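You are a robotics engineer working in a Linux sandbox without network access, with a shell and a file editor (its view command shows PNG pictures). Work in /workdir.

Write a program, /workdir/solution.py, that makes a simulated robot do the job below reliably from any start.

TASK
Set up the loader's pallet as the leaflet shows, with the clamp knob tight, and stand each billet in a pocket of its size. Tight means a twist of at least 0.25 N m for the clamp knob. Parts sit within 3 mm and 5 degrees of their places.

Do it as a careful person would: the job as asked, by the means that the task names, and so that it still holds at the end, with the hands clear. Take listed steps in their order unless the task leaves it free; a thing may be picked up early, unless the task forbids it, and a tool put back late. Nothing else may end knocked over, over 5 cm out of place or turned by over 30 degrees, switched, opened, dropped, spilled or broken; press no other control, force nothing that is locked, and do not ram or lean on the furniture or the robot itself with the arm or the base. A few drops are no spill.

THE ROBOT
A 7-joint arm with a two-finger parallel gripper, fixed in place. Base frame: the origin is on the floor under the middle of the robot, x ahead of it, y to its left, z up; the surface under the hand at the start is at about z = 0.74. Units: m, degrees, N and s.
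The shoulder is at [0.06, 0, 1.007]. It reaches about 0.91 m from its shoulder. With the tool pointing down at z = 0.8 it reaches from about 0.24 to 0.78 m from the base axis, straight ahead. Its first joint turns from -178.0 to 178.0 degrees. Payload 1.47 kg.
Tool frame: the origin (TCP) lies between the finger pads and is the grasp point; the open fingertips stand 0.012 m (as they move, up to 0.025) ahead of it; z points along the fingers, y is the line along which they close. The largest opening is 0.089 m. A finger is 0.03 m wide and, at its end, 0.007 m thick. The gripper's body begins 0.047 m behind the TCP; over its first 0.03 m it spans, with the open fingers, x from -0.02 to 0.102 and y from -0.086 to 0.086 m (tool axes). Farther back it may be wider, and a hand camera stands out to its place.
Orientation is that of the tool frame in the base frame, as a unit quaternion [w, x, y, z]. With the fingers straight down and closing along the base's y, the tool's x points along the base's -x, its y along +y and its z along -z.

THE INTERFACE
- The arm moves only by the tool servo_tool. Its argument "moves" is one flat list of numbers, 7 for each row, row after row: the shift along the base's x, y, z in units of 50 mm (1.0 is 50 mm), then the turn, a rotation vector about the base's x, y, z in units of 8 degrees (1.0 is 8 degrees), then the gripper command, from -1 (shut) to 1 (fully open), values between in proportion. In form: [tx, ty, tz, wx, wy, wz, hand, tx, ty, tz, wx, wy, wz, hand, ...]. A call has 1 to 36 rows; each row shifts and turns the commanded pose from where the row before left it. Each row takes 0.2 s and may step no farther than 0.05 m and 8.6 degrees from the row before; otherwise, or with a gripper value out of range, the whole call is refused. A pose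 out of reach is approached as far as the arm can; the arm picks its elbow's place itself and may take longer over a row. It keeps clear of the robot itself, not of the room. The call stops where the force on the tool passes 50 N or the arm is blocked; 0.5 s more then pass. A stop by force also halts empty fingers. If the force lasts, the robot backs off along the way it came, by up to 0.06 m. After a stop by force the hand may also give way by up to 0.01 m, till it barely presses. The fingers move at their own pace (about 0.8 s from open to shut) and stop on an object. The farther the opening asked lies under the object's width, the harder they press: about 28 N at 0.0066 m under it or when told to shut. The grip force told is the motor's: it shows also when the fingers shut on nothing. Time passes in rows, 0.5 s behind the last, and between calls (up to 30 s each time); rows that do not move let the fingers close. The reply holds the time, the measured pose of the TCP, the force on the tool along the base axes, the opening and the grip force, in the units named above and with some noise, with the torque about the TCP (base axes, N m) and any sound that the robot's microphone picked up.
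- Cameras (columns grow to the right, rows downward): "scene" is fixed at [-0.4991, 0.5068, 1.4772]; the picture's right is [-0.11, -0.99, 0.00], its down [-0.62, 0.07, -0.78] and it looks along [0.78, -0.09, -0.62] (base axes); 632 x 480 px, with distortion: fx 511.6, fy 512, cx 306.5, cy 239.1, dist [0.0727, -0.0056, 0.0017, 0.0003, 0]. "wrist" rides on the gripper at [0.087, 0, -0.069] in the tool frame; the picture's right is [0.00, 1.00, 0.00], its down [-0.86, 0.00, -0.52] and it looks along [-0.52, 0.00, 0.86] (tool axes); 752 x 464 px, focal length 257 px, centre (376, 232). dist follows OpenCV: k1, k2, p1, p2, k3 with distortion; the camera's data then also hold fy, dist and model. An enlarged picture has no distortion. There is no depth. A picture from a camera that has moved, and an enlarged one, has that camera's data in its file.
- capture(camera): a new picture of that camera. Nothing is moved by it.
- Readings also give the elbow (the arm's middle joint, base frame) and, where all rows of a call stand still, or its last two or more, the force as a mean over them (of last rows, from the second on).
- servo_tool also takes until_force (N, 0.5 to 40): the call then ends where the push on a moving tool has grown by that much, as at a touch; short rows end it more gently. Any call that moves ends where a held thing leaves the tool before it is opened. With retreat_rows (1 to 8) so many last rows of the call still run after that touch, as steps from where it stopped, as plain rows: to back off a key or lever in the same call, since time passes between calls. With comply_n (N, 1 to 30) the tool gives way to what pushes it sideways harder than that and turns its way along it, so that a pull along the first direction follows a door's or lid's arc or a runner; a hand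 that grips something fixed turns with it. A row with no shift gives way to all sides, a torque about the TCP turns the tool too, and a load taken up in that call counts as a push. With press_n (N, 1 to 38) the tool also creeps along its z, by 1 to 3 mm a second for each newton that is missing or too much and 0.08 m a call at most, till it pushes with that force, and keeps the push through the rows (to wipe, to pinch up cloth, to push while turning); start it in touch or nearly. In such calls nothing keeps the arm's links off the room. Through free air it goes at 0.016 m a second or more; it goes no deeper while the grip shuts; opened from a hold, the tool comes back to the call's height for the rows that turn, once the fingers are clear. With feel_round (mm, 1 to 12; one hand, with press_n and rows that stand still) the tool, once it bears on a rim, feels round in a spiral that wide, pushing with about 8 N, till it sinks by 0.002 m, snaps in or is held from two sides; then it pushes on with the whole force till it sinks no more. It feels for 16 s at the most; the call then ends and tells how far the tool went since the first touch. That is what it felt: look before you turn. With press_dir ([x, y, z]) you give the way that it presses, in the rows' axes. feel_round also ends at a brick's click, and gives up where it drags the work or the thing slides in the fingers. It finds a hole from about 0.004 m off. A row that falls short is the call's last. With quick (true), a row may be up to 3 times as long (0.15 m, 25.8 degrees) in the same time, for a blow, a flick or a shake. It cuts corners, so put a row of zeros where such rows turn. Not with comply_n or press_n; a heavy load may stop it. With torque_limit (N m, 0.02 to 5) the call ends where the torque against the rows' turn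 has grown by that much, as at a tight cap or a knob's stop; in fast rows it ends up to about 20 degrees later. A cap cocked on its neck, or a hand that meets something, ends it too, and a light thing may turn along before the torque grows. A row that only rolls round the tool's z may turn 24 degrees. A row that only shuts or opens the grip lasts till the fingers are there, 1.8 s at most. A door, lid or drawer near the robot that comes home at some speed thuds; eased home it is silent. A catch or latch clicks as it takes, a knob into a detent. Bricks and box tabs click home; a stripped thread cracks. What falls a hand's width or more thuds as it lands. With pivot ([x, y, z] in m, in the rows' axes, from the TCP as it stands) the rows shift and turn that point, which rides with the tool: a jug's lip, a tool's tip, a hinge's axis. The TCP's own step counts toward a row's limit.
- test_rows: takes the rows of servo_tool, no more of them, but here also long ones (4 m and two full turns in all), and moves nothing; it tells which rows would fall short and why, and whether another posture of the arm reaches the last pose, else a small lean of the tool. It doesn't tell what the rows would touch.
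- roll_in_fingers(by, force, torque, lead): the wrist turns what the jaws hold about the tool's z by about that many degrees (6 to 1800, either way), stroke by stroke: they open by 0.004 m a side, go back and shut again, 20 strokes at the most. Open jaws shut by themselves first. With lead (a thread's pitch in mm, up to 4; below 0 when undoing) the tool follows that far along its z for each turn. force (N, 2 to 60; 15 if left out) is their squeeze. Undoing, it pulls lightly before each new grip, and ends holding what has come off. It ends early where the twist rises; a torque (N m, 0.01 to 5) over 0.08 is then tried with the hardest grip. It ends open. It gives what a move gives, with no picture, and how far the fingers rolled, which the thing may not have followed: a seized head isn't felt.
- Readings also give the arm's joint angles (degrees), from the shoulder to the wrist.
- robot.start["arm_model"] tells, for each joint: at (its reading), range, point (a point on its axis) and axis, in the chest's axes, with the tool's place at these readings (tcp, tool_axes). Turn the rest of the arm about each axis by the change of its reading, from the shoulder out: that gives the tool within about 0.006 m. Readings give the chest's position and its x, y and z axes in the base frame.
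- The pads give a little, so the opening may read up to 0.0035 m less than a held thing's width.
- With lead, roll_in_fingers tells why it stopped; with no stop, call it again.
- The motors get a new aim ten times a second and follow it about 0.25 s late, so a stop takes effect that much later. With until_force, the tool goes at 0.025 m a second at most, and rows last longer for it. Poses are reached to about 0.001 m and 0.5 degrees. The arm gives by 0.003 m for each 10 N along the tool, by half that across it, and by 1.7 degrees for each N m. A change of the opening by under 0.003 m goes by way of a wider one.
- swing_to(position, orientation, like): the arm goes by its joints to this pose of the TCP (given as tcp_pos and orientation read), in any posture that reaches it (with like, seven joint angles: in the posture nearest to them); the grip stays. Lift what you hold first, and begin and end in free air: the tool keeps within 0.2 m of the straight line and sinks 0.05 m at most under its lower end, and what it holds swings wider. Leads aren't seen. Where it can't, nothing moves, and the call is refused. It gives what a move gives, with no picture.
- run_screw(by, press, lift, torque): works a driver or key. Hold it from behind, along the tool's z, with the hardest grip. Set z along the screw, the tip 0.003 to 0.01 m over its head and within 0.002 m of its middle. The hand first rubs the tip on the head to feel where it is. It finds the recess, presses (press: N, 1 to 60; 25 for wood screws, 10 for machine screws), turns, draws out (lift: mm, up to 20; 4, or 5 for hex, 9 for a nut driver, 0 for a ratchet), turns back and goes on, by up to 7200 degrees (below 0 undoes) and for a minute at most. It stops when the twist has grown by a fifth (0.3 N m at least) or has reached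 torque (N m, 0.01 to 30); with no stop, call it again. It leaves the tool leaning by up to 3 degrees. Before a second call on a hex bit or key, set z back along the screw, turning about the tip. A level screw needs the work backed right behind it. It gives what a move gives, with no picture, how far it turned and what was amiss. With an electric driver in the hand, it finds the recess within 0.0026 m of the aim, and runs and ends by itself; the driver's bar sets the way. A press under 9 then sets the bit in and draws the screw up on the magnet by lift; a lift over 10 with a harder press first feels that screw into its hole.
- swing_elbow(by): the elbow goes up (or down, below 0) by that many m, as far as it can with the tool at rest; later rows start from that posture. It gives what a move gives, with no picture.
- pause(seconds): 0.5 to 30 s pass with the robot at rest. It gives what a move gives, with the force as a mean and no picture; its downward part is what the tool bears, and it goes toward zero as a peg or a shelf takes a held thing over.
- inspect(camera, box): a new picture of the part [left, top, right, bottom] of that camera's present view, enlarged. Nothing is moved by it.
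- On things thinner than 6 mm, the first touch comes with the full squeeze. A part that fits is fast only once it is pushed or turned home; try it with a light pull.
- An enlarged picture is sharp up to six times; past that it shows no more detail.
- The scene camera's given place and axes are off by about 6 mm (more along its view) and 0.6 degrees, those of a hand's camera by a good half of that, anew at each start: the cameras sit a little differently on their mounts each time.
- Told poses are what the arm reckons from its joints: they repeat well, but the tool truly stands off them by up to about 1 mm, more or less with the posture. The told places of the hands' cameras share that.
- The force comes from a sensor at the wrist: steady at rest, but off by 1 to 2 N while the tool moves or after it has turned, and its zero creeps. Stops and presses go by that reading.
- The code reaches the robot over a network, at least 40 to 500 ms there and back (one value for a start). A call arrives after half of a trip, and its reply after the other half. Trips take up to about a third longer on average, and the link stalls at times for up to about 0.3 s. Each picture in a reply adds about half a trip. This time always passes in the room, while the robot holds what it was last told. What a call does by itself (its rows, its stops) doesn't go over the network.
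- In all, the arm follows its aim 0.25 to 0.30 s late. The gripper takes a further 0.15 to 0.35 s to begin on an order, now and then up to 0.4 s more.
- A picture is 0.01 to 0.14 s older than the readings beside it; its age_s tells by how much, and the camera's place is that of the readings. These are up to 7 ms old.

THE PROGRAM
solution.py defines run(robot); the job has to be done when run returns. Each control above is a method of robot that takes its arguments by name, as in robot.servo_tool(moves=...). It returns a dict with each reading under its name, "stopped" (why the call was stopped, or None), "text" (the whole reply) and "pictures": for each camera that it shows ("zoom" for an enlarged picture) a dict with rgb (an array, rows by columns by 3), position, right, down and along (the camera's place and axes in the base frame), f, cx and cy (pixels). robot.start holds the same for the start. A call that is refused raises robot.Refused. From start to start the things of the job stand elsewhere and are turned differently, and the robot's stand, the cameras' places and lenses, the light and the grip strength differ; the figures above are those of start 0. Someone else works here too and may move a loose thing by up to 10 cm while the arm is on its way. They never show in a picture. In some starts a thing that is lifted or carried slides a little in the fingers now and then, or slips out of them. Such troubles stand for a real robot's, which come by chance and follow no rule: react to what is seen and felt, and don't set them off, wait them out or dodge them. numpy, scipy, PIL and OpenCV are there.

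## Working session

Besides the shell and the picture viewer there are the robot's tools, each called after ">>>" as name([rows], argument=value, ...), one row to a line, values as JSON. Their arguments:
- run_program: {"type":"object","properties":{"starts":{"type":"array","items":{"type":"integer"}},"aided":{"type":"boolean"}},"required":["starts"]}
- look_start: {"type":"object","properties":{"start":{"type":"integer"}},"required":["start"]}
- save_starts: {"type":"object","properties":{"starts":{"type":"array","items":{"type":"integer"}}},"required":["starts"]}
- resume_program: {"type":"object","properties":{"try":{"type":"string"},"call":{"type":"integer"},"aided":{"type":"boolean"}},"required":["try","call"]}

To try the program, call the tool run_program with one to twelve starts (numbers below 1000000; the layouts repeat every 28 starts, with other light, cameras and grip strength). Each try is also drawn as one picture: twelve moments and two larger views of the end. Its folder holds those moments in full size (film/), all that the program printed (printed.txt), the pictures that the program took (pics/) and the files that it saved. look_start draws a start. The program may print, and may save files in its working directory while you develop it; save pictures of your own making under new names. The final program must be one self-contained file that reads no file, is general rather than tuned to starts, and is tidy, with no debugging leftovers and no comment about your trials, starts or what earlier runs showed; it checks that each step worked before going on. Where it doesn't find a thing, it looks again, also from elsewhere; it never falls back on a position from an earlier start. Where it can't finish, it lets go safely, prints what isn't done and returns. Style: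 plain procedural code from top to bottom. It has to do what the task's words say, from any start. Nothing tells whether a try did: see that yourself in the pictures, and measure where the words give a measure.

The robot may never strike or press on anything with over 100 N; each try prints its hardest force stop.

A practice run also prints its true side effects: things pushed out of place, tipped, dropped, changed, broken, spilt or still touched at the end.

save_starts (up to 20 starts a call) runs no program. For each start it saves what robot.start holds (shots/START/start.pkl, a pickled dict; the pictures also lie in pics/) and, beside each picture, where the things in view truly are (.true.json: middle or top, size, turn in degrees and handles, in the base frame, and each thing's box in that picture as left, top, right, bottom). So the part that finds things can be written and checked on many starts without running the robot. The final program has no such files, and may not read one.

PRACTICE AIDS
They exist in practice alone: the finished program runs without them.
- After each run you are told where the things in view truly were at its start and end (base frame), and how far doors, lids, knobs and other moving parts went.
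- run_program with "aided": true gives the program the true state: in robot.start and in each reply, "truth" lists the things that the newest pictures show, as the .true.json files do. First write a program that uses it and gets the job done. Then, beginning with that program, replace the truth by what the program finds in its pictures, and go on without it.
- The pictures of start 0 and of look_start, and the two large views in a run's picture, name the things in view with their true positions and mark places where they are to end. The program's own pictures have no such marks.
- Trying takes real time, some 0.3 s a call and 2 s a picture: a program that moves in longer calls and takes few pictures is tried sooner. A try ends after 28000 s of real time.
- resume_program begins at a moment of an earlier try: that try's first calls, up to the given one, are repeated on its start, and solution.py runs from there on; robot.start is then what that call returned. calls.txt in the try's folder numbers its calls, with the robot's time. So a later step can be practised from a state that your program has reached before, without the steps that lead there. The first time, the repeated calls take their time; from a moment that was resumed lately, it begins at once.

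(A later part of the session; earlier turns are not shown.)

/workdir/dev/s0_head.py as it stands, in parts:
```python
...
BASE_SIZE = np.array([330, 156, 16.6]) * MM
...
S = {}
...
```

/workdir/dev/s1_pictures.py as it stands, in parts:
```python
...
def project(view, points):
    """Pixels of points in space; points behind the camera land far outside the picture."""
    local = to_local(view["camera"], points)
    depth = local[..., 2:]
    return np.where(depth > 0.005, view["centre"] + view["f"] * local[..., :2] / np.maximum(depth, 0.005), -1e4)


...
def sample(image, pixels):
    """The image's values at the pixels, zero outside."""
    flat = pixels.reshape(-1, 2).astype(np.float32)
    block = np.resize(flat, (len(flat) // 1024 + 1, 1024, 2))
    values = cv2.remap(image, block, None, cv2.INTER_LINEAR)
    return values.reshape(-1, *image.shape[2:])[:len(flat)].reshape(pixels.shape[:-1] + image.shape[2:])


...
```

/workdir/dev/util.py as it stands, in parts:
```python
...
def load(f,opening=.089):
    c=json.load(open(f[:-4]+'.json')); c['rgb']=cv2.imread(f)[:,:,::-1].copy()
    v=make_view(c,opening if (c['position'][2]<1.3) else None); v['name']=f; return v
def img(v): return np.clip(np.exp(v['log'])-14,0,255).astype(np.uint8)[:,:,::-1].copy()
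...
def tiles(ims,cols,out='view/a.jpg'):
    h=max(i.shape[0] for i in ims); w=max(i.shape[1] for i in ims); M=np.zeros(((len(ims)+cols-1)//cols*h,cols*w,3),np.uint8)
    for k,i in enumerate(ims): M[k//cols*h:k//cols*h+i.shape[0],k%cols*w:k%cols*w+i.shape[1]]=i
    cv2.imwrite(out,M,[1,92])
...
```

```bash
cd /workdir && cat dev/s0_head.py dev/s1_pictures.py
```

```text
"""Set up the loader's pallet: posts, grid plate, clamp knob, steel billets, brass billets.

Things are found by fitting their known outlines to the edges in the pictures. The wrist
camera is first calibrated on the three yellow rings of the pallet base. Lengths are in
metres and angles in degrees; a pose is a pair (position, rotation matrix).
"""
import itertools

import cv2
import numpy as np
from scipy.optimize import least_squares
from scipy.spatial.transform import Rotation

MM = 0.001
UP = np.array([0.0, 0.0, 1.0])

# ---------------------------------------------------------------- the robot

SHOULDER = np.array([0.06, 0.0, 1.007])
NOMINAL_TABLE = 0.74
MAX_OPENING = 0.089
FINGERS_DOWN = np.diag([1.0, -1.0, -1.0])
CAMERA_AT = np.array([0.087, 0.0, -0.070])
CAMERA_AXES = np.array([[0.0, 1.0, 0.0], [-0.8556, 0.0, -0.5176], [-0.5176, 0.0, 0.8556]])

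# ---------------------------------------------------------------- the kit

# Round parts about their middle, in mm: solids (radius, from, to), rims (radius, height)
# and the stretch of the axis along which the fingers can hold them.
ROUND = {
    "steel": {"solids": [(20, -21.3, 21.3), (18.8, -22.5, 22.5)], "grip": (-21, 21),
              "rims": [(18.8, 22.5), (20, 21.3), (20, -21.3), (18.8, -22.5)]},
    "brass": {"solids": [(15, -21.3, 21.3), (13.8, -22.5, 22.5)], "grip": (-21, 21),
              "rims": [(13.8, 22.5), (15, 21.3), (15, -21.3), (13.8, -22.5)]},
    "post": {"solids": [(9, -9, 9), (5, -17, 17), (4, -18, 18)], "grip": (-9, 9),
             "rims": [(4, 18), (5, 17), (9, 9), (9, -9), (5, -17), (4, -18)]},
    "knob": {"solids": [(19.3, -4, 10.5), (10, -11, 11)], "grip": (-4, 10),
             "rims": [(19.3, 10.5), (19.3, -4), (6, 11), (10, -11)]},
}
COUNT = {"post": 3, "knob": 1, "steel": 4, "brass": 4}

# The base about the middle of its top; the plate about the middle of its underside.
BASE_SIZE = np.array([330, 156, 16.6]) * MM
BUSHES = np.array([[-139, 0, 0], [139, 45, 0], [139, -45, 0]]) * MM
RING_RADII = (9.55 * MM, 12.65 * MM)
STUD_TOP = 58.4 * MM
PLATE_SIZE = np.array([302, 130, 5]) * MM
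PLATE_SEAT = 18 * MM
HUB_RADIUS = 14.5 * MM
HUB_TOP = 25 * MM
POCKET_SIDE = {"steel": 41.5 * MM, "brass": 31.5 * MM}
POCKETS = {kind: np.array([[x, y, 0] for x in (-48, 48, -103, 103)]) * MM
           for kind, y in (("steel", 33), ("brass", -35.5))}
HOLDER_SIZE = np.array([118, 31, 20]) * MM
LEAFLET_SIZE = np.array([420, 134, 265]) * MM

# Everything learnt during one run: the last reading, the camera's mount, the things' places.
S = {}


# ---------------------------------------------------------------- geometry

def turn(vector):
    """Rotation matrices for rotation vectors in degrees."""
    return Rotation.from_rotvec(vector, degrees=True).as_matrix()


def turn_z(angle):
    return turn(np.multiply.outer(angle, UP))


def turn_of(matrix):
    return Rotation.from_matrix(matrix).as_rotvec(degrees=True)


def heading(vector):
    return np.degrees(np.arctan2(vector[..., 1], vector[..., 0]))


def wrap(angle):
    return (angle + 180) % 360 - 180


def unit(vector):
    return vector / np.maximum(np.linalg.norm(vector, axis=-1, keepdims=True), 1e-9)


def flat_distance(a, b):
    return np.linalg.norm((a - b)[..., :2], axis=-1)


def angle_between(a, b):
    return np.degrees(np.arccos(np.clip(np.sum(a * b, axis=-1), -1, 1)))


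def shortest_turn(a, b):
    """The smallest rotation vector that takes direction a to direction b."""
    return unit(np.cross(a, b)) * angle_between(a, b)


def to_world(pose, points):
    return pose[0] + np.asarray(points) @ pose[1].T


def to_local(pose, points):
    return (np.asarray(points) - pose[0]) @ pose[1]


def compose(a, b):
    return to_world(a, b[0]), a[1] @ b[1]


def inverse(pose):
    return -pose[0] @ pose[1], pose[1].T


def shifted(pose, shift):
    return pose[0] + shift, pose[1]


def box_corners(low, high):
    return np.array(list(itertools.product(*zip(low, high))), float)


def radius_of(kind):
    return HUB_RADIUS if kind == "plate" else ROUND[kind]["solids"][0][0] * MM


def half_length(kind):
    return ROUND[kind]["solids"][-1][2] * MM


def tip_length(opening):
    """How far the fingertips stand ahead of the TCP; they swing forward as they close."""
    return np.sqrt(0.055 ** 2 - ((opening - 0.018) / 2) ** 2) - 0.030


def hand_pieces(opening):
    """The hand as convex pieces, each given by eight corners in the tool frame."""
    tip, pad = tip_length(opening), opening / 2
    # Distance behind the tip, thickness beyond the pad and half width of a finger.
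    levels = np.array([(0, 7, 15), (37, 13, 15), (58, 41, 16), (85, 43, 16)]) * MM
    pieces = [np.array([(x * half, side * (pad + y * thick), tip - back)
                        for x in (-1, 1) for y in (0, 1) for back, thick, half in levels[k:k + 2]])
              for side in (-1, 1) for k in range(3)]
    pieces.append(box_corners((-0.021, -0.055, -0.077), (0.021, 0.055, -0.047)))
    pieces.append(box_corners((-0.036, -0.056, -0.160), (0.036, 0.056, -0.077)))
    pieces.append(box_corners((-0.066, -0.020, -0.160), (-0.036, 0.020, -0.085)))
    pieces.append(box_corners((0.036, -0.023, -0.135), (0.106, 0.023, -0.058)))
    pieces.append(box_corners((-0.050, -0.050, -0.300), (0.050, 0.050, -0.160)))
    return pieces


# ---------------------------------------------------------------- pictures

def make_view(picture, opening=None):
    """A picture without distortion and its camera. A wrist view also knows the opening."""
    rgb = np.ascontiguousarray(picture["rgb"], np.uint8)
    f, cx, cy = picture["f"], picture["cx"] - 0.5, picture["cy"] - 0.5
    if picture.get("dist") is not None:
        lens = np.array([[f, 0, cx], [0, picture.get("fy", f), cy], [0, 0, 1]])
        plain = np.array([[f, 0, cx], [0, f, cy], [0, 0, 1]])
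        rgb = cv2.undistort(rgb, lens, np.array(picture["dist"], float), None, plain)
    left, _, right = np.linalg.svd(np.array([picture[k] for k in ("right", "down", "along")]).T)
    view = {"log": np.log(rgb.astype(np.float32) + 14), "f": f, "centre": np.array([cx, cy]),
            "told": (np.array(picture["position"], float), left @ right),
            "opening": opening, "fields": {}}
    mount_view(view)
    return view


def mount_view(view):
    """Correct a wrist view for the camera's mount and mark the pixels the hand leaves free."""
    view["camera"] = view["told"]
    view["free"] = np.ones(view["log"].shape[:2], np.float32)
    if view["opening"] is not None:
        view["camera"] = compose(view["told"], S["mount"])
        tool = compose(view["told"], inverse((CAMERA_AT, CAMERA_AXES.T)))
        for piece in hand_pieces(view["opening"])[:7]:
            paint(view["free"], view, to_world(tool, piece), 0)


def project(view, points):
    """Pixels of points in space; points behind the camera land far outside the picture."""
    local = to_local(view["camera"], points)
    depth = local[..., 2:]
    return np.where(depth > 0.005, view["centre"] + view["f"] * local[..., :2] / np.maximum(depth, 0.005), -1e4)


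def paint(image, view, points, value):
    """Fill the outline that a convex body has in the view."""
    ahead = to_local(view["camera"], points)[:, 2] > 0.005
    if ahead.sum() >= 3:
        pixels = np.clip(project(view, points[ahead]), -2e4, 2e4).astype(np.int32)
        cv2.fillConvexPoly(image, cv2.convexHull(pixels), value)


def sample(image, pixels):
    """The image's values at the pixels, zero outside."""
    flat = pixels.reshape(-1, 2).astype(np.float32)
    block = np.resize(flat, (len(flat) // 1024 + 1, 1024, 2))
    values = cv2.remap(image, block, None, cv2.INTER_LINEAR)
    return values.reshape(-1, *image.shape[2:])[:len(flat)].reshape(pixels.shape[:-1] + image.shape[2:])


def plane_grid(middle, half, step):
    """A level square grid of points; rows run along y."""
    line = np.arange(-round(half / step), round(half / step) + 1) * step
    x, y = np.meshgrid(line, line)
    return middle + np.dstack([x, y, 0 * x])


def thin_edges(view):
    """One-pixel edges, with the doubled angle of their normal as a two-channel image."""
    log = view["log"]
    bright = log.mean(axis=2)
    channels = np.dstack([bright, 0.9 * (log[..., 0] - log[..., 2]), log[..., 1] - bright])
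    channels = cv2.GaussianBlur(channels, (0, 0), 0.7 if view["f"] < 400 else 1.1)
    gx = cv2.Sobel(channels, cv2.CV_32F, 1, 0, scale=0.125)
    gy = cv2.Sobel(channels, cv2.CV_32F, 0, 1, scale=0.125)
    cos2, sin2 = (gx * gx - gy * gy).sum(axis=2), 2 * (gx * gy).sum(axis=2)
    strength, angle = np.hypot(cos2, sin2) ** 0.5, np.arctan2(sin2, cos2) / 2
    floor = max(3.0 * np.percentile(strength, 40), 0.004)
    dx, dy = (np.clip(strength / floor * 100 * part(angle), -3e4, 3e4).astype(np.int16)
              for part in (np.cos, np.sin))
    edges = cv2.Canny(dx, dy, 100, 170, L2gradient=True) > 0
    weight = edges * np.minimum(strength / floor / 2.2, 1)
    return np.dstack([weight * np.cos(2 * angle), weight * np.sin(2 * angle)]).astype(np.float32)


def edge_field(view, blur):
    """The thin edges spread over about that many pixels; a clean edge keeps a peak of one."""
    level = int(np.clip(round(2 * np.log2(blur)), 0, 10))
    if level not in view["fields"]:
        if "edges" not in view:
            view["edges"] = thin_edges(view)
        sigma = 2 ** (level / 2)
        field = cv2.GaussianBlur(view["edges"], (0, 0), sigma) * np.float32(2.5 * sigma)
        view["fields"][level] = field / np.maximum(np.linalg.norm(field, axis=2, keepdims=True), 1)
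    return view["fields"][level]


# ---------------------------------------------------------------- outlines and fitting

def circle(radius, middle=(0, 0), count=16):
    angles = np.arange(count) * 2 * np.pi / count
    return np.array(middle[:2]) + radius * np.column_stack([np.cos(angles), np.sin(angles)])


def rectangle(size, middle=(0, 0), bevel=0.0):
    x, y = size[0] / 2, size[1] / 2
    corners = [(x, y - bevel), (x - bevel, y), (bevel - x, y), (-x, y - bevel)]
    return np.array(middle[:2]) + np.vstack([corners, np.negative(corners)])


def prism_edges(prisms):
    """Points, tangents, lengths and wall normals along the edges of (polygon, bottom, top).

    Material lies to the left of a polygon. Top edges have no wall normal: they always show.
    """
    rows = []
    for polygon, bottom, top in prisms:
        for a, b in zip(polygon, np.roll(polygon, -1, axis=0)):
            length = np.linalg.norm(b - a)
            count = int(np.ceil(length / (9 * MM)))
            for k in range(count):
                point, along = a + (b - a) * (k + 0.5) / count, (b - a) / length
                rows.append([*point, top, *along, 0, length / count, 0, 0, 0])
                if bottom is not None:
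                    rows.append([*point, bottom, *along, 0, length / count, along[1], -along[0], 0])
    rows = np.array(rows)
    return rows[:, :3], rows[:, 3:6], rows[:, 6], rows[:, 7:]


FLAT = {
    "plate": prism_edges(
        [(rectangle(PLATE_SIZE, bevel=6 * MM), 0, PLATE_SIZE[2]), (circle(HUB_RADIUS), None, HUB_TOP)]
        + [(rectangle([POCKET_SIDE[kind]] * 2, at)[::-1], 0, PLATE_SIZE[2])
           for kind in POCKETS for at in POCKETS[kind]]
        + [(circle(5.3 * MM, at, 8)[::-1], None, PLATE_SIZE[2]) for at in BUSHES]),
    "holder": prism_edges(
        [(rectangle(HOLDER_SIZE, bevel=4 * MM), 0, HOLDER_SIZE[2])]
        + [(circle(5.4 * MM, (x * MM, 0), 10), None, HOLDER_SIZE[2]) for x in (-41, 0, 41)]),
    "lobes": prism_edges(
        [(circle(MM, count=60) * (19 + np.cos(np.arange(60) * np.pi / 3))[:, None], -4 * MM, 10.5 * MM),
         (circle(6.1 * MM, count=20), None, 11.2 * MM)]),
    "ring": prism_edges([(circle(radius, count=32), None, 0) for radius in RING_RADII]),
}


def round_outline(kind, eyes):
    """Rims and side lines of a round part, and which of them show, for eyes in its frame."""
    model, eyes = ROUND[kind], eyes[:, None] / MM
    away, toward = np.linalg.norm(eyes[..., :2], axis=-1), np.arctan2(eyes[..., 1], eyes[..., 0])
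    angles, rows = [], []
    for radius, height in model["rims"]:
        count = int(8 + radius)
        angles.append(toward + (np.arange(count) + 0.5) * 2 * np.pi / count)
        rows += [(radius, height, 2 * np.pi * radius / count, 0)] * count
    for radius, low, high in model["solids"][:max(1, len(model["solids"]) - 1)]:
        count = int((high - low) / 4)
        for side in (-1, 1):
            angles.append(toward + side * np.arccos(np.minimum(radius / (away + 1e-6), 1)) + np.zeros(count))
            rows += [(radius, low + (k + 0.5) * (high - low) / count, (high - low) / count, 1)
                     for k in range(count)]
    cos, sin = np.cos(np.hstack(angles)), np.sin(np.hstack(angles))
    radii, heights, lengths, side_line = np.array(rows).T
    points = np.dstack([radii * cos, radii * sin, heights + 0 * cos])
    tangents = np.dstack([-sin * (1 - side_line), cos * (1 - side_line), side_line + 0 * cos])
    shown = (side_line == 0) | (away > radii)
    ray = eyes - points
    nearest = -(points[..., :2] * ray[..., :2]).sum(-1) / ((ray[..., :2] ** 2).sum(-1) + 1e-9)
    rise = np.where(np.abs(ray[..., 2]) < 1e-6, 1e-6, ray[..., 2])
    for radius, low, high in model["solids"]:
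        enter, leave = (low + 0.1 - heights) / rise, (high - 0.1 - heights) / rise
        first, last = np.maximum(np.minimum(enter, leave), 0), np.maximum(enter, leave)
        inside = points[..., :2] + np.clip(nearest, first, last)[..., None] * ray[..., :2]
        shown &= (last <= first) | ((inside ** 2).sum(-1) > (radius - 0.2) ** 2)
    return points * MM, tangents, shown * lengths


def outline_match(view, kind, positions, rotations, tolerance, held=False):
    """For each pose: how well the outline lies on edges, and what share of it is in sight."""
    eye, axes = view["camera"]
    eyes = np.einsum("ni,nij->nj", eye - positions, rotations)
    if kind in ROUND:
        points, tangents, weights = round_outline(kind, eyes)
    else:
        points, tangents, lengths, walls = FLAT[kind]
        weights = lengths * (eyes @ walls.T >= (points * walls).sum(-1))
    to_camera = rotations.transpose(0, 2, 1) @ axes
    points = points @ to_camera + ((positions - eye) @ axes)[:, None]
    tangents = tangents @ to_camera
    plane = points[..., :2] / np.maximum(points[..., 2:], 0.005)
    du, dv = np.moveaxis(tangents[..., :2] - plane * tangents[..., 2:], -1, 0)
    squared = du * du + dv * dv + 1e-9
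    pixels = view["centre"] + view["f"] * plane
    field = sample(edge_field(view, tolerance * view["f"] / max(np.median(points[:, 0, 2]), 0.05)), pixels)
    match = (field[..., 0] * (dv * dv - du * du) - field[..., 1] * 2 * du * dv) / squared
    weights = weights * np.sqrt(squared) * (points[..., 2] > 0.005)
    seen = weights * sample(np.ones_like(view["free"]) if held else view["free"], pixels)
    return (np.maximum(match, 0) * seen).sum(1) / (seen.sum(1) + 1e-9), seen.sum(1) / (weights.sum(1) + 1e-9)


def joint_match(views, kind, positions, rotations, tolerance, held=False):
    """The match over several views, each counting by how much of the outline it shows."""
    match, share = np.stack([outline_match(view, kind, positions, rotations, tolerance, held)
                             for view in views], axis=1)
    return (match * share).sum(0) / np.maximum(share.sum(0), 0.5)


def fit(views, kind, pose, spread, frame=np.eye(3), held=False, finest=0.25 * MM):
    """The pose near a guess whose outline fits the views best, and its match.

    spread holds the doubt in three shifts (mm) and three turns along the axes of frame.
    """
    random = np.random.default_rng(0)
    spread = np.array(spread, float) * [MM, MM, MM, 1, 1, 1]
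    mean, mixer = np.zeros(6), np.diag(spread)
    coarsest = max(spread[:3].max() / 2.5, finest)
    for step, tolerance in enumerate(np.geomspace(coarsest, finest, 7).tolist() + [finest] * 4):
        tries = mean + random.standard_normal((60 * np.count_nonzero(spread) * (1 if step else 3), 6)) @ mixer
        tries[0] = mean
        positions = pose[0] + tries[:, :3] @ frame.T
        rotations = turn(tries[:, 3:] @ frame.T) @ pose[1]
        match = joint_match(views, kind, positions, rotations, tolerance, held)
        best = np.argsort(-match)[:8 * np.count_nonzero(spread)]
        mean = tries[best[:len(best) // 2]].mean(axis=0)
        _, sizes, directions = np.linalg.svd(tries[best] - mean, full_matrices=False)
        mixer = 1.35 * sizes[:, None] * directions / np.sqrt(len(best))
    return (positions[best[0]], rotations[best[0]]), float(match[best[0]])
```

```bash
cd /workdir && cat dev/s2_find.py dev/s3_parts.py dev/s5_survey.py dev/s9_run.py
```

```text
# ---------------------------------------------------------------- finding the large things

def ring_response(view, grid):
    """How much each point of a level grid looks like the middle of a yellow ring."""
    step = grid[0, 1, 0] - grid[0, 0, 0]
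    log = sample(view["log"], project(view, grid))
    yellow = np.minimum(log[..., 0], log[..., 1]) - log[..., 2]
    radius = np.linalg.norm(plane_grid(np.zeros(3), 19 * MM, step), axis=-1)
    zones = [(radius > RING_RADII[0]) & (radius < RING_RADII[1]), radius < 7.5 * MM,
             (radius > 15 * MM) & (radius < 19 * MM)]
    ring, inner, outer = (cv2.filter2D(yellow, -1, (zone / zone.sum()).astype(np.float32)) for zone in zones)
    return ring - np.maximum(inner, outer)


def find_base(view):
    """The base's pose from its three yellow rings on a cool grey slab, or None."""
    grid = plane_grid(np.array([0.2, 0, NOMINAL_TABLE + BASE_SIZE[2]]), 0.9, 1.5 * MM)
    response = ring_response(view, grid)
    peaks = (response == cv2.dilate(response, np.ones((15, 15)))) & (response > 0.02)
    order = np.argsort(-response[peaks])[:400]
    points, strengths = grid[peaks][order], response[peaks][order]
    cool = view["log"][..., 2] - view["log"][..., 0]
    inner, outer = (prism_edges([(rectangle(BASE_SIZE + margin, bevel=0.02), None, 0)])[0]
                    for margin in (-16 * MM, 40 * MM))
    apart = flat_distance(points[:, None], points)
    best, best_score = None, 0.002
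    for i, j in np.argwhere(np.abs(apart - flat_distance(BUSHES[1], BUSHES[2])) < 7 * MM):
        for k in np.flatnonzero(np.abs(apart[[i, j]] - flat_distance(BUSHES[0], BUSHES[1])).max(axis=0) < 15 * MM):
            trio = points[[k, i, j]]
            rotation = turn_z(heading(trio[1:].mean(axis=0) - trio[0]))
            pose = trio.mean(axis=0) - rotation @ BUSHES.mean(axis=0), rotation
            if flat_distance(to_world(pose, BUSHES), trio).max() < 9 * MM:
                slab, around = (sample(cool, project(view, to_world(pose, line))) for line in (inner, outer))
                score = strengths[[k, i, j]].min() * (np.percentile(slab, 30) - np.percentile(around, 60))
                if score > best_score:
                    best, best_score = pose, score
    return best


def find_ring(view, guess, doubt):
    """The middle of the yellow ring near a guess, or None where it does not show whole."""
    grid = plane_grid(guess, doubt + 19 * MM, 0.5 * MM)
    response = ring_response(view, grid) * (flat_distance(grid, guess) < doubt)
    middle = grid.reshape(-1, 3)[response.argmax()]
    rim = middle + np.column_stack([circle(16 * MM), np.zeros(16)])
    if response.max() < 0.12 or sample(view["free"], project(view, rim)).min() < 0.5:
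        return None
    pose, match = fit([view], "ring", (middle, np.eye(3)), (0.6, 0.6, 0, 0, 0, 0))
    return pose[0] if match > 0.4 else None


def find_plate(views, height):
    """The rough pose of the blue plate lying at about that height, or None."""
    step = 4 * MM
    grid = plane_grid(np.array([0.3, 0.1, height + PLATE_SIZE[2]]), 0.95, step)
    blue, seen = np.zeros((2, *grid.shape[:2]), np.float32)
    for view in views:
        pixels = project(view, grid)
        log, free = sample(view["log"], pixels), sample(view["free"], pixels)
        blue += free * np.clip((log[..., 2] - log[..., 0] - 0.35) / 0.35, 0, 1)
        seen += free
    blue /= np.maximum(seen, 1)
    best, best_score = None, 0.25
    for yaw in range(0, 360, 4):
        local = plane_grid(np.zeros(3), 0.19, step) @ turn_z(yaw)
        beyond = (np.abs(local[..., :2]) - PLATE_SIZE[:2] / 2).max(axis=-1)
        solid = beyond < 0
        for kind in POCKETS:
            for pocket in POCKETS[kind]:
                solid &= np.abs(local - pocket).max(axis=-1) > POCKET_SIDE[kind] / 2
        empty = ~solid & (beyond < 15 * MM)
        score = cv2.filter2D(blue, -1, (solid / solid.sum() - empty / empty.sum()).astype(np.float32))
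        if score.max() > best_score:
            best_score = score.max()
            best = grid.reshape(-1, 3)[score.argmax()] - PLATE_SIZE[2] * UP, turn_z(yaw)
    return best


def leaflet_points(across, up):
    """Points of the leaning sheet about the middle of its lower edge; both run from 0 to 1."""
    return np.stack([across - 0.5, up, up], axis=-1) * LEAFLET_SIZE


def find_leaflet(views):
    """The pose of the white sheet behind the base: light inside its border, darker outside."""
    run = np.linspace(0.04, 0.96, 10)
    borders = []
    for inset in (4 * MM, -8 * MM):
        a, b = np.full(10, inset / 0.42), np.full(10, inset / 0.297)
        borders.append(leaflet_points(np.r_[run, run, a, 1 - a], np.r_[b, 1 - b, run, run]))
    best = np.array([0, 0.2, 0])
    for step, counts in (((12 * MM, 8 * MM, 3), (20, 16, 9)), ((3 * MM, 2 * MM, 0.75), (5, 5, 5))):
        tries = best + np.array(list(itertools.product(*(range(-n, n + 1) for n in counts)))) * step
        positions = to_world(S["base"], np.column_stack([tries[:, :2], np.full(len(tries), -BASE_SIZE[2])]))
        rotations = turn_z(tries[:, 2]) @ S["base"][1]
        score = 0
        for view in views:
            white = view["log"].min(axis=2)
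            inner, outer = (project(view, positions[:, None] + border @ rotations.transpose(0, 2, 1))
                            for border in borders)
            seen = sample(view["free"], inner) * sample(view["free"], outer)
            score += (np.clip(sample(white, inner) - sample(white, outer), -0.1, 0.35) * seen).sum(axis=1)
        best = tries[score.argmax()]
    return positions[score.argmax()], rotations[score.argmax()]


# ---------------------------------------------------------------- finding the small parts

def support_height(points):
    """The height of the surface under each point."""
    heights = np.full(points.shape[:-1], S["table"])
    slabs = [(S["base"], BASE_SIZE, 0), (S["holder"], HOLDER_SIZE, HOLDER_SIZE[2])]
    slabs += [(part["pose"], PLATE_SIZE, PLATE_SIZE[2]) for part in parts_of("plate")]
    for pose, size, top in slabs:
        if pose is not None:
            over = (np.abs(to_local(pose, points)[..., :2]) < size[:2] / 2).all(axis=-1)
            heights = np.where(over, np.maximum(heights, pose[0][2] + top), heights)
    return heights


def parts_of(kind):
    return [part for part in S["parts"] if part["kind"] == kind]


def unexplained_edges(view, parts):
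    """The density of edges in the view that no known thing accounts for."""
    edge_field(view, 1)
    left = np.linalg.norm(view["edges"], axis=2) * view["free"]
    lines = [(S["base"], prism_edges([(rectangle(BASE_SIZE, bevel=9 * MM), -BASE_SIZE[2], 0)]))]
    lines += [(S["holder"], FLAT["holder"])] * (S["holder"] is not None)
    lines += [(part["pose"], FLAT["plate"]) for part in parts if part["kind"] == "plate"]
    for pose, (points, tangents, lengths, _) in lines:
        ends = [project(view, to_world(pose, points + side * tangents * lengths[:, None])) for side in (-0.5, 0.5)]
        cv2.polylines(left, np.clip(np.stack(ends, axis=1), -2e4, 2e4).astype(np.int32), False, 0, 4)
    for part in parts:
        if part["kind"] != "plate":
            paint(left, view, to_world(part["pose"], 1.15 * part_points(part["kind"])), 0)
    if S["leaflet"] is not None:
        corners = leaflet_points(np.array([-0.02, 1.02, -0.02, 1.02]), np.array([-0.02, -0.02, 1.02, 1.02]))
        paint(left, view, to_world(S["leaflet"], corners), 0)
    return cv2.GaussianBlur(left, (0, 0), 9) * np.float32(2.5 * 9)


def resting_poses(kind, lying, spots):
    """Poses of a part standing at the spots, or lying there in twelve directions."""
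    positions = spots.copy()
    positions[:, 2] = support_height(spots) + (radius_of(kind) if lying else half_length(kind))
    rotations = turn_z(np.arange(0, 180, 15)) @ turn([0, 90, 0]) if lying else np.eye(3)[None]
    return np.repeat(positions, len(rotations), axis=0), np.tile(rotations, (len(positions), 1, 1))


def nearby_match(views, kind, positions, rotations, tolerance, count):
    """The match of each pose in those few views that see it from nearest."""
    remoteness = np.array([np.linalg.norm(positions - view["camera"][0], axis=1)
                           + 9 * (1 - sample(view["free"], project(view, positions))) for view in views])
    used = (remoteness.argsort(axis=0).argsort(axis=0) < count) & (remoteness < 0.6)
    total, shares = np.zeros((2, len(positions)))
    for view, wanted in zip(views, used):
        for chunk in np.array_split(np.flatnonzero(wanted), wanted.sum() // 1500 + 1):
            if len(chunk):
                match, share = outline_match(view, kind, positions[chunk], rotations[chunk], tolerance)
                total[chunk] += match * share
                shares[chunk] += share
    return total / np.maximum(shares, min(count, 1.5))


def candidates(views, kind, lying, spots):
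    """The likeliest few poses of a part among the spots, each with its match."""
    positions, rotations = resting_poses(kind, lying, spots)
    match = nearby_match(views, kind, positions, rotations, 2 * MM, 1)
    keep = np.argsort(-match)[:1200]
    positions, rotations = positions[keep], rotations[keep]
    match = nearby_match(views, kind, positions, rotations, 1.6 * MM, 4)
    found = []
    while len(found) < COUNT[kind] + 4 and match.max(initial=0) > 0.2:
        best = match.argmax()
        match[flat_distance(positions, positions[best]) < 14 * MM] = 0
        tries = np.array(list(itertools.product(range(-2, 3), range(-2, 3), (-6, 0, 6) if lying else (0,))))
        near = positions[best] + tries * (MM, MM, 0), turn_z(tries[:, 2]) @ rotations[best]
        fine = nearby_match(views, kind, *near, MM, 4)
        found.append({"kind": kind, "pose": (near[0][fine.argmax()], near[1][fine.argmax()]), "match": fine.max()})
    return found


def looks_right(views, part):
    """Whether a part has its colour: only brass is much yellower than the bench."""
    points = to_world(part["pose"], 0.5 * part_points(part["kind"]))
    warmth = []
    for view in views:
        pixels = project(view, points)
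        seen = sample(view["free"], pixels) > 0.9
        warmth += list((sample(view["log"], pixels[seen]) @ (1, 0, -1))) if seen.any() else []
    return bool(warmth) and (np.median(warmth) > S["warmth"] + 0.25) == (part["kind"] == "brass")


def overlap(a, b):
    inner = to_world(a["pose"], 0.8 * part_points(a["kind"]))
    return distance_to(solids_of(b["kind"], b["pose"]), np.vstack([inner, a["pose"][0]])).min() < 0


def find_parts(views, known):
    """The known parts together with the loose ones that the views show."""
    bench = bench_frame()
    spots = plane_grid(np.zeros(3), 0.7, 4 * MM).reshape(-1, 3)
    spots = to_world(bench, spots[np.abs(spots[:, 1]) < 0.36])
    spots[:, 2] = support_height(spots) + 18 * MM
    if S["holder"] is not None:
        spots = spots[(np.abs(to_local(S["holder"], spots)) > (0.072, 0.006, 1)).any(axis=1)
                      | (np.abs(to_local(S["holder"], spots)[:, 0]) < 0.05)]
    parts, pool = list(known), []
    for lying, least in ((False, 0.55), (True, 0.36)):
        missing = [kind for kind in COUNT if sum(part["kind"] == kind for part in parts) < COUNT[kind]]
        if not missing:
            break
        busy, seen = np.zeros((2, len(spots)))
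        for view in views:
            pixels = project(view, spots)
            free = sample(view["free"], pixels) * (np.linalg.norm(spots - view["camera"][0], axis=1) < 0.55)
            busy += free * np.minimum(sample(unexplained_edges(view, parts), pixels) / 0.3, 1)
            seen += free
        busy /= np.maximum(seen, 1.5)
        chosen = spots[np.argsort(-busy)[:min((busy > 0.7).sum(), 2500 if lying else 12000)]]
        for kind in missing if len(chosen) else []:
            pool += candidates(views, kind, lying, chosen)
        for part in sorted(pool, key=lambda part: -part["match"]):
            if (part["match"] > least and sum(other["kind"] == part["kind"] for other in parts) < COUNT[part["kind"]]
                    and not any(overlap(part, other) for other in parts) and looks_right(views, part)):
                parts.append(part)
    S["pool"] = pool
    return parts


def find_holder(views):
    """The post holder, which is screwed to the bench in front of the base."""
    tries = plane_grid(np.array([0, -0.16, 0]), 0.2, 4 * MM).reshape(-1, 3)
    positions = to_world(bench_frame(), tries[np.abs(tries[:, 1] + 0.16) < 0.06])
    match = nearby_match(views, "holder", positions, np.tile(S["base"][1], (len(positions), 1, 1)), 2 * MM, 2)
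    pose, match = fit(views, "holder", (positions[match.argmax()], S["base"][1]), (2, 2, 0, 0, 0, 1))
    return pose if match > 0.35 else None


def bench_warmth(views):
    """How much redder than blue the bare bench shows."""
    around = to_world(bench_frame(), prism_edges([(rectangle(BASE_SIZE + 0.06), None, 0)])[0])
    pixels = [project(view, around) for view in views]
    return np.median(np.hstack([sample(view["log"], at)[sample(view["free"], at) > 0.9] @ (1, 0, -1)
                                for view, at in zip(views, pixels)]))


# ---------------------------------------------------------------- getting to know the bench

def bench_frame():
    """The frame on the bench under the base, with y pointing away from the robot."""
    middle, rotation = S["base"]
    if rotation[:, 1] @ (middle - SHOULDER) < 0:
        rotation = rotation @ turn_z(180)
    return middle - BASE_SIZE[2] * UP, rotation


def rough_views():
    """Pictures to find the base in: the first ones, enlarged ones, then a sweep of the hand."""
    start = S["robot"].start
    yield make_view(start["pictures"]["scene"])
    height, width = start["pictures"]["scene"]["rgb"].shape[:2]
    for x, y in ((1, 1), (0, 1), (2, 1), (1, 0), (1, 2)):
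        box = [x * width // 4, y * height // 4, (x + 2) * width // 4, (y + 2) * height // 4]
        yield make_view(call("inspect", camera="scene", box=box)["pictures"]["zoom"])
    for direction in (30, 60, 0, 90, -30, -60):
        if swing(tool_pose(SHOULDER + turn_z(direction) @ (0.45, 0, 0.12), 0, 31)):
            yield look()


def calibrate(views):
    """Fit the camera's mount and the base's pose to the rings; the misfit that is left."""
    prior = np.array([5 * MM] * 3 + [0.6] * 3)
    for doubt in (14 * MM, 3 * MM):
        sightings = []
        for view in views:
            for bush in BUSHES:
                ring = find_ring(view, to_world(S["base"], bush), doubt)
                if ring is not None:
                    sightings.append((view["told"], unit(to_local(view["camera"], ring)), bush))
        if len(sightings) < 9:
            return np.inf

        def misfit(x):
            mount, base = (x[:3], turn(x[3:6])), (x[6:9], turn_z(x[9]))
            errors = [np.cross(to_local(compose(told, mount), to_world(base, bush)), ray)
                      for told, ray, bush in sightings]
            return np.r_[np.ravel(errors) / (0.2 * MM), x[:6] / prior]

        first = np.r_[S["mount"][0], turn_of(S["mount"][1]), S["base"][0], heading(S["base"][1][:, 0])]
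        result = least_squares(misfit, first, loss="soft_l1", x_scale=np.r_[prior, prior[:4]])
        S["mount"] = result.x[:3], turn(result.x[3:6])
        S["base"] = result.x[6:9], turn_z(result.x[9])
        S["table"] = S["base"][0][2] - BASE_SIZE[2]
        for view in views:
            mount_view(view)
    return np.percentile(np.abs(result.fun[:-6]), 80) * 0.2 * MM


def circle_base(rolls):
    """Pictures of the base from several sides."""
    return [look() for roll in rolls if travel(viewpoint(S["base"][0], 0.29, roll, 0))]


def sweep_bench(stations):
    """Pictures straight down over the stations, which are given in the bench's frame."""
    views = []
    for x, y in stations:
        offset = (to_world(bench_frame(), (x, y, 0)) - SHOULDER) * (1, 1, 0)
        target = SHOULDER + unit(offset) * np.clip(np.linalg.norm(offset), 0.36, 0.72)
        target[2] = S["table"]
        if travel(viewpoint(target, 0.33, 0, 26)):
            views.append(look())
    return views


def run(robot):
    import pickle
    np.set_printoptions(precision=2,suppress=True,linewidth=200)
    S.update(robot=robot, reading=robot.start, grip=MAX_OPENING, mount=(np.zeros(3), np.eye(3)), table=NOMINAL_TABLE,
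             leaflet=None, holder=None, parts=[], held=None)
    for view in rough_views():
        S["base"] = find_base(view)
        if S["base"] is not None: break
    scene=make_view(robot.start["pictures"]["scene"])
    S["leaflet"]=find_leaflet([scene])
    p=SHOULDER+unit((S["base"][0]-SHOULDER)*(1,1,0))*0.45+0.06*UP
    print(swing(tool_pose(p,0,20)))
    travel(viewpoint(S["base"][0],0.33,0,26)); v0=look(); b=find_base(v0); print((b[0]-S['base'][0])*1000); S['base']=b
    V=[v0]+circle_base([75,150,-75,-150]); V2=sweep_bench([(-.36,0),(-.14,-.12),(.14,-.12),(.38,-.1),(.38,.12),(.14,.08)])
    print('cal',calibrate(V+V2)*1000,S['mount'][0]*1000,turn_of(S['mount'][1]),S['base'][0]*1000,S['reading']['t'],S['reading']['joint angles'])
    print(call('swing_elbow',by=0.1)['joint angles'])
    T=robot.start['truth']; done=set()
    for t in T:
        if t['name'] in('leaflet','pallet base') or (t['name'],t['tilt']) in done: continue
        done.add((t['name'],t['tilt'])); P=np.array(t['centre'])
        ok=travel(viewpoint(P,.19,0,0)); look_closely(P,.08 if t['name']!='grid plate' else .3)
    if robot.start['tcp_pos'][0]>0.4:
      sc=make_view(robot.start["pictures"]["scene"]); P=S['base'][0]+0.12*UP; h=heading(P-sc['camera'][0])-heading(P-SHOULDER)
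      for roll,ws in ((wrap(h),(.089,.04)),(wrap(h+90),(.04,))):
        travel(tool_pose(P,np.clip(roll,-160,160)))
        for w in ws:
            set_grip(w); u,v=project(sc,P+.04*UP); call('inspect',camera='scene',box=[int(u-66),int(v-50),int(u+66),int(v+50)]); print(w,S['reading']['opening'],S['reading']['tcp_pos'],S['reading']['orientation'])
    print(robot.test_rows(moves=[0,0,.2,0,0,0,1])['text'])
    pickle.dump({k:v for k,v in S.items() if k not in('robot','reading')}|{'truth':T},open('state.pkl','wb'))
```

```bash
cd /workdir && cat dev/s4_motion.py dev/util.py dev/t5.py dev/tile.py
```

```text
# ---------------------------------------------------------------- clearance and reach

def solid_box(pose, low, high):
    low, high = np.array(low), np.array(high)
    return to_world(pose, (low + high) / 2), pose[1], (high - low) / 2


def solid_cylinder(pose, radius, low, high):
    return to_world(pose, (low + high) / 2 * UP), pose[1], np.array([radius, (high - low) / 2])


def solids_of(kind, pose):
    if kind == "plate":
        return [solid_box(pose, PLATE_SIZE * (-0.5, -0.5, 0), PLATE_SIZE * (0.5, 0.5, 1)),
                solid_cylinder(pose, HUB_RADIUS, 0, HUB_TOP)]
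    return [solid_cylinder(pose, *np.multiply(solid, MM)) for solid in ROUND[kind]["solids"]]


def obstacles(without=None):
    """Boxes and cylinders for all that is known to be on the bench, but for one part."""
    solids = [solid_box(S["base"], BASE_SIZE * (-0.5, -0.5, -1), BASE_SIZE * (0.5, 0.5, 0)),
              solid_cylinder(S["base"], 4 * MM, 0, STUD_TOP)]
    if S["leaflet"] is not None:
        width, run, height = LEAFLET_SIZE
        sheet = compose(S["leaflet"], (np.zeros(3), turn([np.degrees(np.arctan2(height, run)), 0, 0])))
        half = width / 2 + 8 * MM
        solids += [solid_box(sheet, (-half, -8 * MM, -0.04), (half, np.hypot(run, height) + 8 * MM, 8 * MM)),
                   solid_box(S["leaflet"], (-half, run / 2, 0), (half, 0.2, height / 2))]
    if S["holder"] is not None:
        solids += [solid_box(S["holder"], HOLDER_SIZE * (-0.5, -0.5, 0), HOLDER_SIZE * (0.5, 0.5, 1)),
                   solid_box(S["holder"], (-0.079, -0.012, 0), (0.079, 0.012, 0.007))]
    for part in S["parts"]:
        if part is not without:
            solids += solids_of(part["kind"], part["pose"])
    return solids


def distance_to(solids, points):
    """The distance of each point from the nearest solid, below zero inside."""
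    nearest = np.full(points.shape[:-1], 1.0)
    low, high = points.reshape(-1, 3).min(axis=0), points.reshape(-1, 3).max(axis=0)
    for middle, rotation, half in solids:
        if np.linalg.norm(middle - np.clip(middle, low, high)) > np.linalg.norm(half) + 0.05:
            continue
        local = np.abs((points - middle) @ rotation)
        if len(half) == 2:
            local = np.stack([np.hypot(local[..., 0], local[..., 1]), local[..., 2]], axis=-1)
        local -= half
        nearest = np.minimum(nearest, np.linalg.norm(np.maximum(local, 0), axis=-1) + np.minimum(local.max(axis=-1), 0))
    return nearest


def skin(corners, step):
    """Points on the faces of a piece with eight corners."""
    corners = corners.reshape(2, 2, 2, 3)
    counts = [int(np.linalg.norm(np.diff(corners, axis=k), axis=-1).max() / step) + 2 for k in range(3)]
    shares = np.array(list(itertools.product(*(np.linspace(0, 1, n) for n in counts))))
    shares = shares[((shares == 0) | (shares == 1)).any(axis=1)]
    a, b, c = (np.column_stack([1 - shares[:, k], shares[:, k]]) for k in range(3))
    return np.einsum("ni,nj,nk,ijkl->nl", a, b, c, corners)


def hand_points(opening):
    steps = np.array([8, 14, 20] * 2 + [25, 30, 30, 25, 45]) * MM
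    return np.vstack([skin(piece, step) for piece, step in zip(hand_pieces(opening), steps)])


def part_points(kind):
    if kind == "plate":
        return skin(box_corners(PLATE_SIZE * (-0.5, -0.5, 0), PLATE_SIZE * (0.5, 0.5, 1)), 12 * MM)
    return np.vstack([np.column_stack([circle(radius), np.full(16, z)]) * MM
                      for radius, low, high in ROUND[kind]["solids"] for z in (low, (low + high) / 2, high)])


def clearances(poses, points, solids):
    """For each tool pose, how near its points come to the solids or to the bench."""
    cloud = np.array([to_world(pose, points) for pose in poses])
    return np.minimum(distance_to(solids, cloud), cloud[..., 2] - S["table"]).min(axis=1)


def tool_pose(position, roll, outward=0.0, sideways=0.0):
    """A tool pose by its stance: at zero roll the camera faces away from the robot."""
    rotation = turn_z(heading(position - SHOULDER)) @ turn([sideways, -outward, 0]) @ turn_z(roll)
    return position, rotation @ FINGERS_DOWN


def stance(pose):
    """Roll, outward lean and sideways lean of a tool pose."""
    rotation = turn_z(-heading(pose[0] - SHOULDER)) @ pose[1] @ FINGERS_DOWN
    lean = shortest_turn(UP, rotation[:, 2])
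    return np.array([heading((turn(-lean) @ rotation)[:, 0]), -lean[1], lean[0]])


def stretch(pose):
    """The distance from shoulder to wrist that a pose needs; the straight arm has 0.649."""
    axis = pose[1][:, 2]
    flange = pose[0] - 0.247 * axis
    outward = unit((flange - SHOULDER) * (1, 1, 0)) + 0.4 * UP
    return np.linalg.norm(flange - 0.076 * unit(outward - axis * (outward @ axis)) - SHOULDER)


def within_reach(pose):
    return 0.2 < stretch(pose) < 0.638 and abs(stance(pose)[0]) < 163


# ---------------------------------------------------------------- moving

def call(name, **arguments):
    """Use a control of the robot and keep its readings."""
    reply = getattr(S["robot"], name)(**arguments)
    if "tcp_pos" in reply:
        S["reading"] = reply
    return reply


def tool():
    w, x, y, z = S["reading"]["orientation"]
    return np.array(S["reading"]["tcp_pos"]), Rotation.from_quat([x, y, z, w]).as_matrix()


def between(start, end, shares):
    """Poses on a straight line; the roll never passes the end of the last joint."""
    first, last = stance(start), stance(end)
    return [tool_pose(start[0] + share * (end[0] - start[0]), *(first + share * (last - first)))
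            for share in shares]


def rows_through(poses):
    return np.array([[*(b[0] - a[0]) / 0.05, *turn_of(b[1] @ a[1].T) / 8, 2 * S["grip"] / MAX_OPENING - 1]
                     for a, b in zip(poses, poses[1:])])


def rows_along(waypoints, pace):
    """Rows through the waypoints, easing in and out of each leg; pace 1 is the fastest."""
    rows = []
    for start, end in zip(waypoints, waypoints[1:]):
        count = max(1, int(np.linalg.norm(end[0] - start[0]) / 0.05 / pace))
        while True:
            steps = np.minimum(np.minimum(np.arange(count), np.arange(count)[::-1]) * 0.35 + 0.35, 1)
            leg = rows_through(between(start, end, np.r_[0, np.cumsum(steps) / steps.sum()]))
            if np.linalg.norm(leg[:, :3], axis=1).max() <= 0.98 * pace and np.linalg.norm(leg[:, 3:6], axis=1).max() <= 1.05:
                break
            count += 1
        rows += leg.tolist()
    return rows


def rest_rows(count):
    return [[0.0] * 6 + [2 * S["grip"] / MAX_OPENING - 1]] * count


def send(rows, **options):
    """Run rows; False if a call was stopped."""
    for first in range(0, len(rows), 36):
        if call("servo_tool", moves=np.ravel(rows[first:first + 36]).tolist(), **options)["stopped"]:
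            return False
    return True


def arrived(goal, within=3 * MM):
    position, rotation = tool()
    return np.linalg.norm(position - goal[0]) < within and np.linalg.norm(turn_of(rotation @ goal[1].T)) < 1.5


def move(*waypoints, pace=1.0, **options):
    """Go straight through the waypoints and come to rest; False if the arm did not get there."""
    return send(rows_along([tool(), *waypoints], pace) + rest_rows(1), **options) and arrived(waypoints[-1])


def set_grip(opening):
    S["grip"] = float(np.clip(opening, 0, MAX_OPENING))
    send(rest_rows(1))


def reachable(waypoints):
    """Ask the robot whether it can go through the waypoints from where it is."""
    poses = [tool()]
    for end in waypoints:
        poses += between(poses[-1], end, np.linspace(0, 1, 2 + int(np.abs(stance(end) - stance(poses[-1])).max() / 45))[1:])
    try:
        return "would fall short" not in call("test_rows", moves=rows_through(poses).ravel().tolist())
    except S["robot"].Refused:
        return True


def swing(goal):
    """Go to a high pose by the joints, into the plain posture with the elbow up."""
    x, y, z, w = Rotation.from_matrix(goal[1]).as_quat()
    like = [float(heading(goal[0] - SHOULDER)), 0, 0, 100, 0, 70, -float(stance(goal)[0])]
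    try:
        call("swing_to", position=goal[0].tolist(), orientation=[w, x, y, z], like=like)
    except S["robot"].Refused:
        return False
    return arrived(goal)


def route(goal):
    """Waypoints to the goal that keep the hand, and what it holds, clear of everything."""
    start, solids = tool(), obstacles(S["held"])
    points = hand_points(max(S["reading"]["opening"], S["grip"]))
    if S["held"] is not None:
        points = np.vstack([points, to_world(S["in_hand"], part_points(S["held"]["kind"]))])
    wanted = min(15 * MM, clearances([start, goal], points, solids).min() - 2 * MM)
    best, best_room = [goal], -np.inf
    for rise, inward in ((None, 0), (0, 0), (0.04, 0), (0, 0.08), (0.04, 0.15), (0.1, 0), (0.1, 0.15), (0.18, 0.15)):
        way = [goal]
        if rise is not None:
            height = max(start[0][2], goal[0][2]) + rise
            over = [shifted(pose, (height - pose[0][2]) * UP) for pose in (start, goal)]
            middle = between(*over, [0.5])[0]
            middle = shifted(middle, inward * unit((SHOULDER - middle[0]) * (1, 1, 0)))
            way = [over[0]] + [middle] * (inward > 0) + [over[1], goal]
        poses = [pose for a, b in zip([start] + way, way) for pose in between(a, b, np.linspace(0, 1, 30))]
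        room = clearances(poses, points, solids).min() - sum(not 0.19 < stretch(pose) < 0.645 for pose in poses)
        if room >= wanted:
            return way
        if room > best_room:
            best, best_room = way, room
    return best


def travel(goal, pace=1.0):
    """Go to a pose in free air; False if the arm did not get there."""
    if abs(S["reading"]["joint angles"][2]) > 30:
        call("swing_elbow", by=0.1)
    return move(*route(goal), pace=pace)


# ---------------------------------------------------------------- looking

def look():
    reply = call("capture", camera="wrist")
    return make_view(reply["pictures"]["wrist"], S["reading"]["opening"])


def look_closely(point, size):
    """An enlarged wrist picture, about that large around a point."""
    picture = S["robot"].start["pictures"]["wrist"]
    height, width = picture["rgb"].shape[:2]
    local = to_local(compose(compose(tool(), (CAMERA_AT, CAMERA_AXES.T)), S["mount"]), point)
    scale = picture["f"] / max(local[2], 0.03)
    half = np.clip(size / 2 * scale / height, 1 / 12, 1 / 2) * np.array([width, height])
    middle = np.clip((picture["cx"], picture["cy"]) + local[:2] * scale, half, (width, height) - half)
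    reply = call("inspect", camera="wrist", box=[int(edge) for edge in np.r_[middle - half, middle + half]])
    return make_view(reply["pictures"]["zoom"], S["reading"]["opening"])


def viewpoint(target, distance, roll, outward):
    """The tool pose that aims the camera at a target, leaning out further if reach needs it."""
    for lean in np.arange(outward, 60, 4):
        rotation = tool_pose(target, roll, lean)[1]
        pose = target - rotation @ (CAMERA_AT + distance * CAMERA_AXES[2]), rotation
        if stretch(pose) < 0.625:
            break
    return pose


import sol,pickle,json,glob,time,numpy as np,cv2
from sol import *
np.set_printoptions(precision=2,suppress=True,linewidth=200)
def load(f,opening=.089):
    c=json.load(open(f[:-4]+'.json')); c['rgb']=cv2.imread(f)[:,:,::-1].copy()
    v=make_view(c,opening if (c['position'][2]<1.3) else None); v['name']=f; return v
def img(v): return np.clip(np.exp(v['log'])-14,0,255).astype(np.uint8)[:,:,::-1].copy()
def draw(im,v,kind,pose,col=(0,0,255),scale=1):
    e=to_local(pose,v['camera'][0])[None]
    if kind in ROUND: p,t,w=round_outline(kind,e); p=p[0][w[0]>0]
    else: p,t,l,wl=FLAT[kind]; p=p[(e@wl.T>=(p*wl).sum(-1))[0]]
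    for u in project(v,to_world(pose,p)): cv2.circle(im,tuple(int(round(x*16)) for x in (u+.5)*scale-.5),14,col,-1,cv2.LINE_AA,4)
def tiles(ims,cols,out='view/a.jpg'):
    h=max(i.shape[0] for i in ims); w=max(i.shape[1] for i in ims); M=np.zeros(((len(ims)+cols-1)//cols*h,cols*w,3),np.uint8)
    for k,i in enumerate(ims): M[k//cols*h:k//cols*h+i.shape[0],k%cols*w:k%cols*w+i.shape[1]]=i
    cv2.imwrite(out,M,[1,92])
KIND={'support post':'post','steel billet':'steel','brass billet':'brass','clamp knob':'knob','grid plate':'plate'}
from util import *
import sys
for run in sys.argv[1:]:
    S.clear(); S.update(pickle.load(open(run+'/state.pkl','rb'))); S['table']=S['base'][0][2]-BASE_SIZE[2]
    V=[load(f) for f in sorted(glob.glob(run+'/pics/*wrist.png'))[1:]]; t0=time.time()
    S['leaflet']=find_leaflet(V); S['warmth']=bench_warmth(V); S['holder']=find_holder(V)
    p=find_plate(V,S['table']); p,m=fit(V[:6],'plate',p,(4,4,0,0,0,3)); S['parts']=[dict(kind='plate',pose=p)]
    t1=time.time(); parts=find_parts(V,S['parts'])
    print(run,'holder',to_local(bench_frame(),S['holder'][0])*1000,'leaf',to_local(bench_frame(),S['leaflet'][0])*1000,'plate',round(m,2),'warm %.2f'%S['warmth'],'t %.1f %.1f'%(t1-t0,time.time()-t1))
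    def err(q):
        return min([flat_distance(np.array(t['centre']),q['pose'][0]) for t in S['truth'] if KIND.get(t['name'])==q['kind'] and (t['tilt']>0)==(q['pose'][1][2,2]<.5)]+[1])*1000
    print('  ',len(parts),' '.join(f"{q['kind'][0]}{q.get('match',0):.2f}/{err(q):.0f}" for q in parts))
    print('   false:',' '.join(f"{q['kind'][0]}{'L' if q['pose'][1][2,2]<.5 else ''}{q['match']:.2f}{'o' if any(overlap(q,o) for o in parts) else ''}{'' if looks_right(V,q) else 'c'}" for q in sorted(S['pool'],key=lambda q:-q['match']) if err(q)>5)[:150])
import sys,cv2,numpy as np
out,cols=sys.argv[1],int(sys.argv[2]); fs=sys.argv[3:]
ims=[cv2.imread(f) for f in fs]
h=max(i.shape[0] for i in ims); w=max(i.shape[1] for i in ims)
rows=(len(ims)+cols-1)//cols
M=np.zeros((rows*h,cols*w,3),np.uint8)
for k,(i,f) in enumerate(zip(ims,fs)):
    y,x=k//cols*h,k%cols*w
    M[y:y+i.shape[0],x:x+i.shape[1]]=i
    cv2.putText(M,f.split('/')[-1][:-4],(x+4,y+16),0,0.5,(0,255,255),1)
cv2.imwrite(out,M,[1,92])
```

View /workdir/start0/pics/000_scene.png

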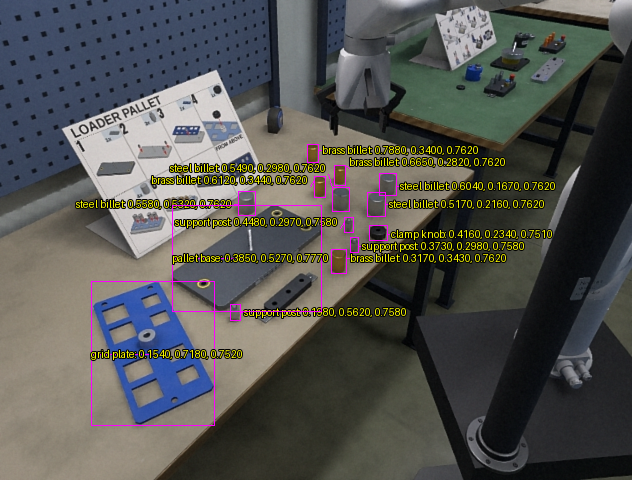

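```bash
cd /workdir && ls runs/008_start18/pics | head -50; cat > dev/t6.py <<'E'
from util import *
import sys
ims=[]
for run in sys.argv[1:]:
    S.clear(); S.update(pickle.load(open(run+'/state.pkl','rb'))); S['table']=S['base'][0][2]-BASE_SIZE[2]
    V=[load(f) for f in sorted(glob.glob(run+'/pics/*wrist.png'))[1:]]
    t=[t for t in S['truth'] if t['tilt']>0][0]; print(t)
    P=np.array(t['centre'])
    for v in V:
        u=project(v,P)
        if sample(v['free'],u[None])[0]>.5 and 30<u[0]<722 and 30<u[1]<434:
            c=cv2.getRectSubPix(img(v),(60,60),tuple(map(float,u))); ims.append(cv2.resize(c,None,fx=3,fy=3,interpolation=cv2.INTER_CUBIC))
tiles(ims,7)
E
cd /workdir && python dev/t6.py runs/008_start18 runs/009_start9
```

```text
000_scene.json
000_scene.png
000_wrist.json
000_wrist.png
004_wrist.json
004_wrist.png
006_wrist.json
006_wrist.png
009_wrist.json
009_wrist.png
012_wrist.json
012_wrist.png
014_wrist.json
014_wrist.png
017_wrist.json
017_wrist.png
019_wrist.json
019_wrist.png
022_wrist.json
022_wrist.png
024_wrist.json
024_wrist.png
026_wrist.json
026_wrist.png
029_wrist.json
029_wrist.png
032_zoom.json
032_zoom.png
035_zoom.json
035_zoom.png
038_zoom.json
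038_zoom.png
040_zoom.json
040_zoom.png
043_zoom.json
043_zoom.png
045_zoom.json
045_zoom.png
049_zoom.json
049_zoom.png
051_zoom.json
051_zoom.png
055_zoom.json
055_zoom.png
{'name': 'support post', 'centre': [0.277, 0.384, 0.749], 'size': [0.018, 0.018, 0.036], 'yaw': 133.0, 'tilt': 90, 'foot_top_z': [0.737, 0.761]}
{'name': 'support post', 'centre': [0.301, 0.469, 0.749], 'size': [0.018, 0.018, 0.036], 'yaw': -45.0, 'tilt': 90, 'foot_top_z': [0.738, 0.759]}
```

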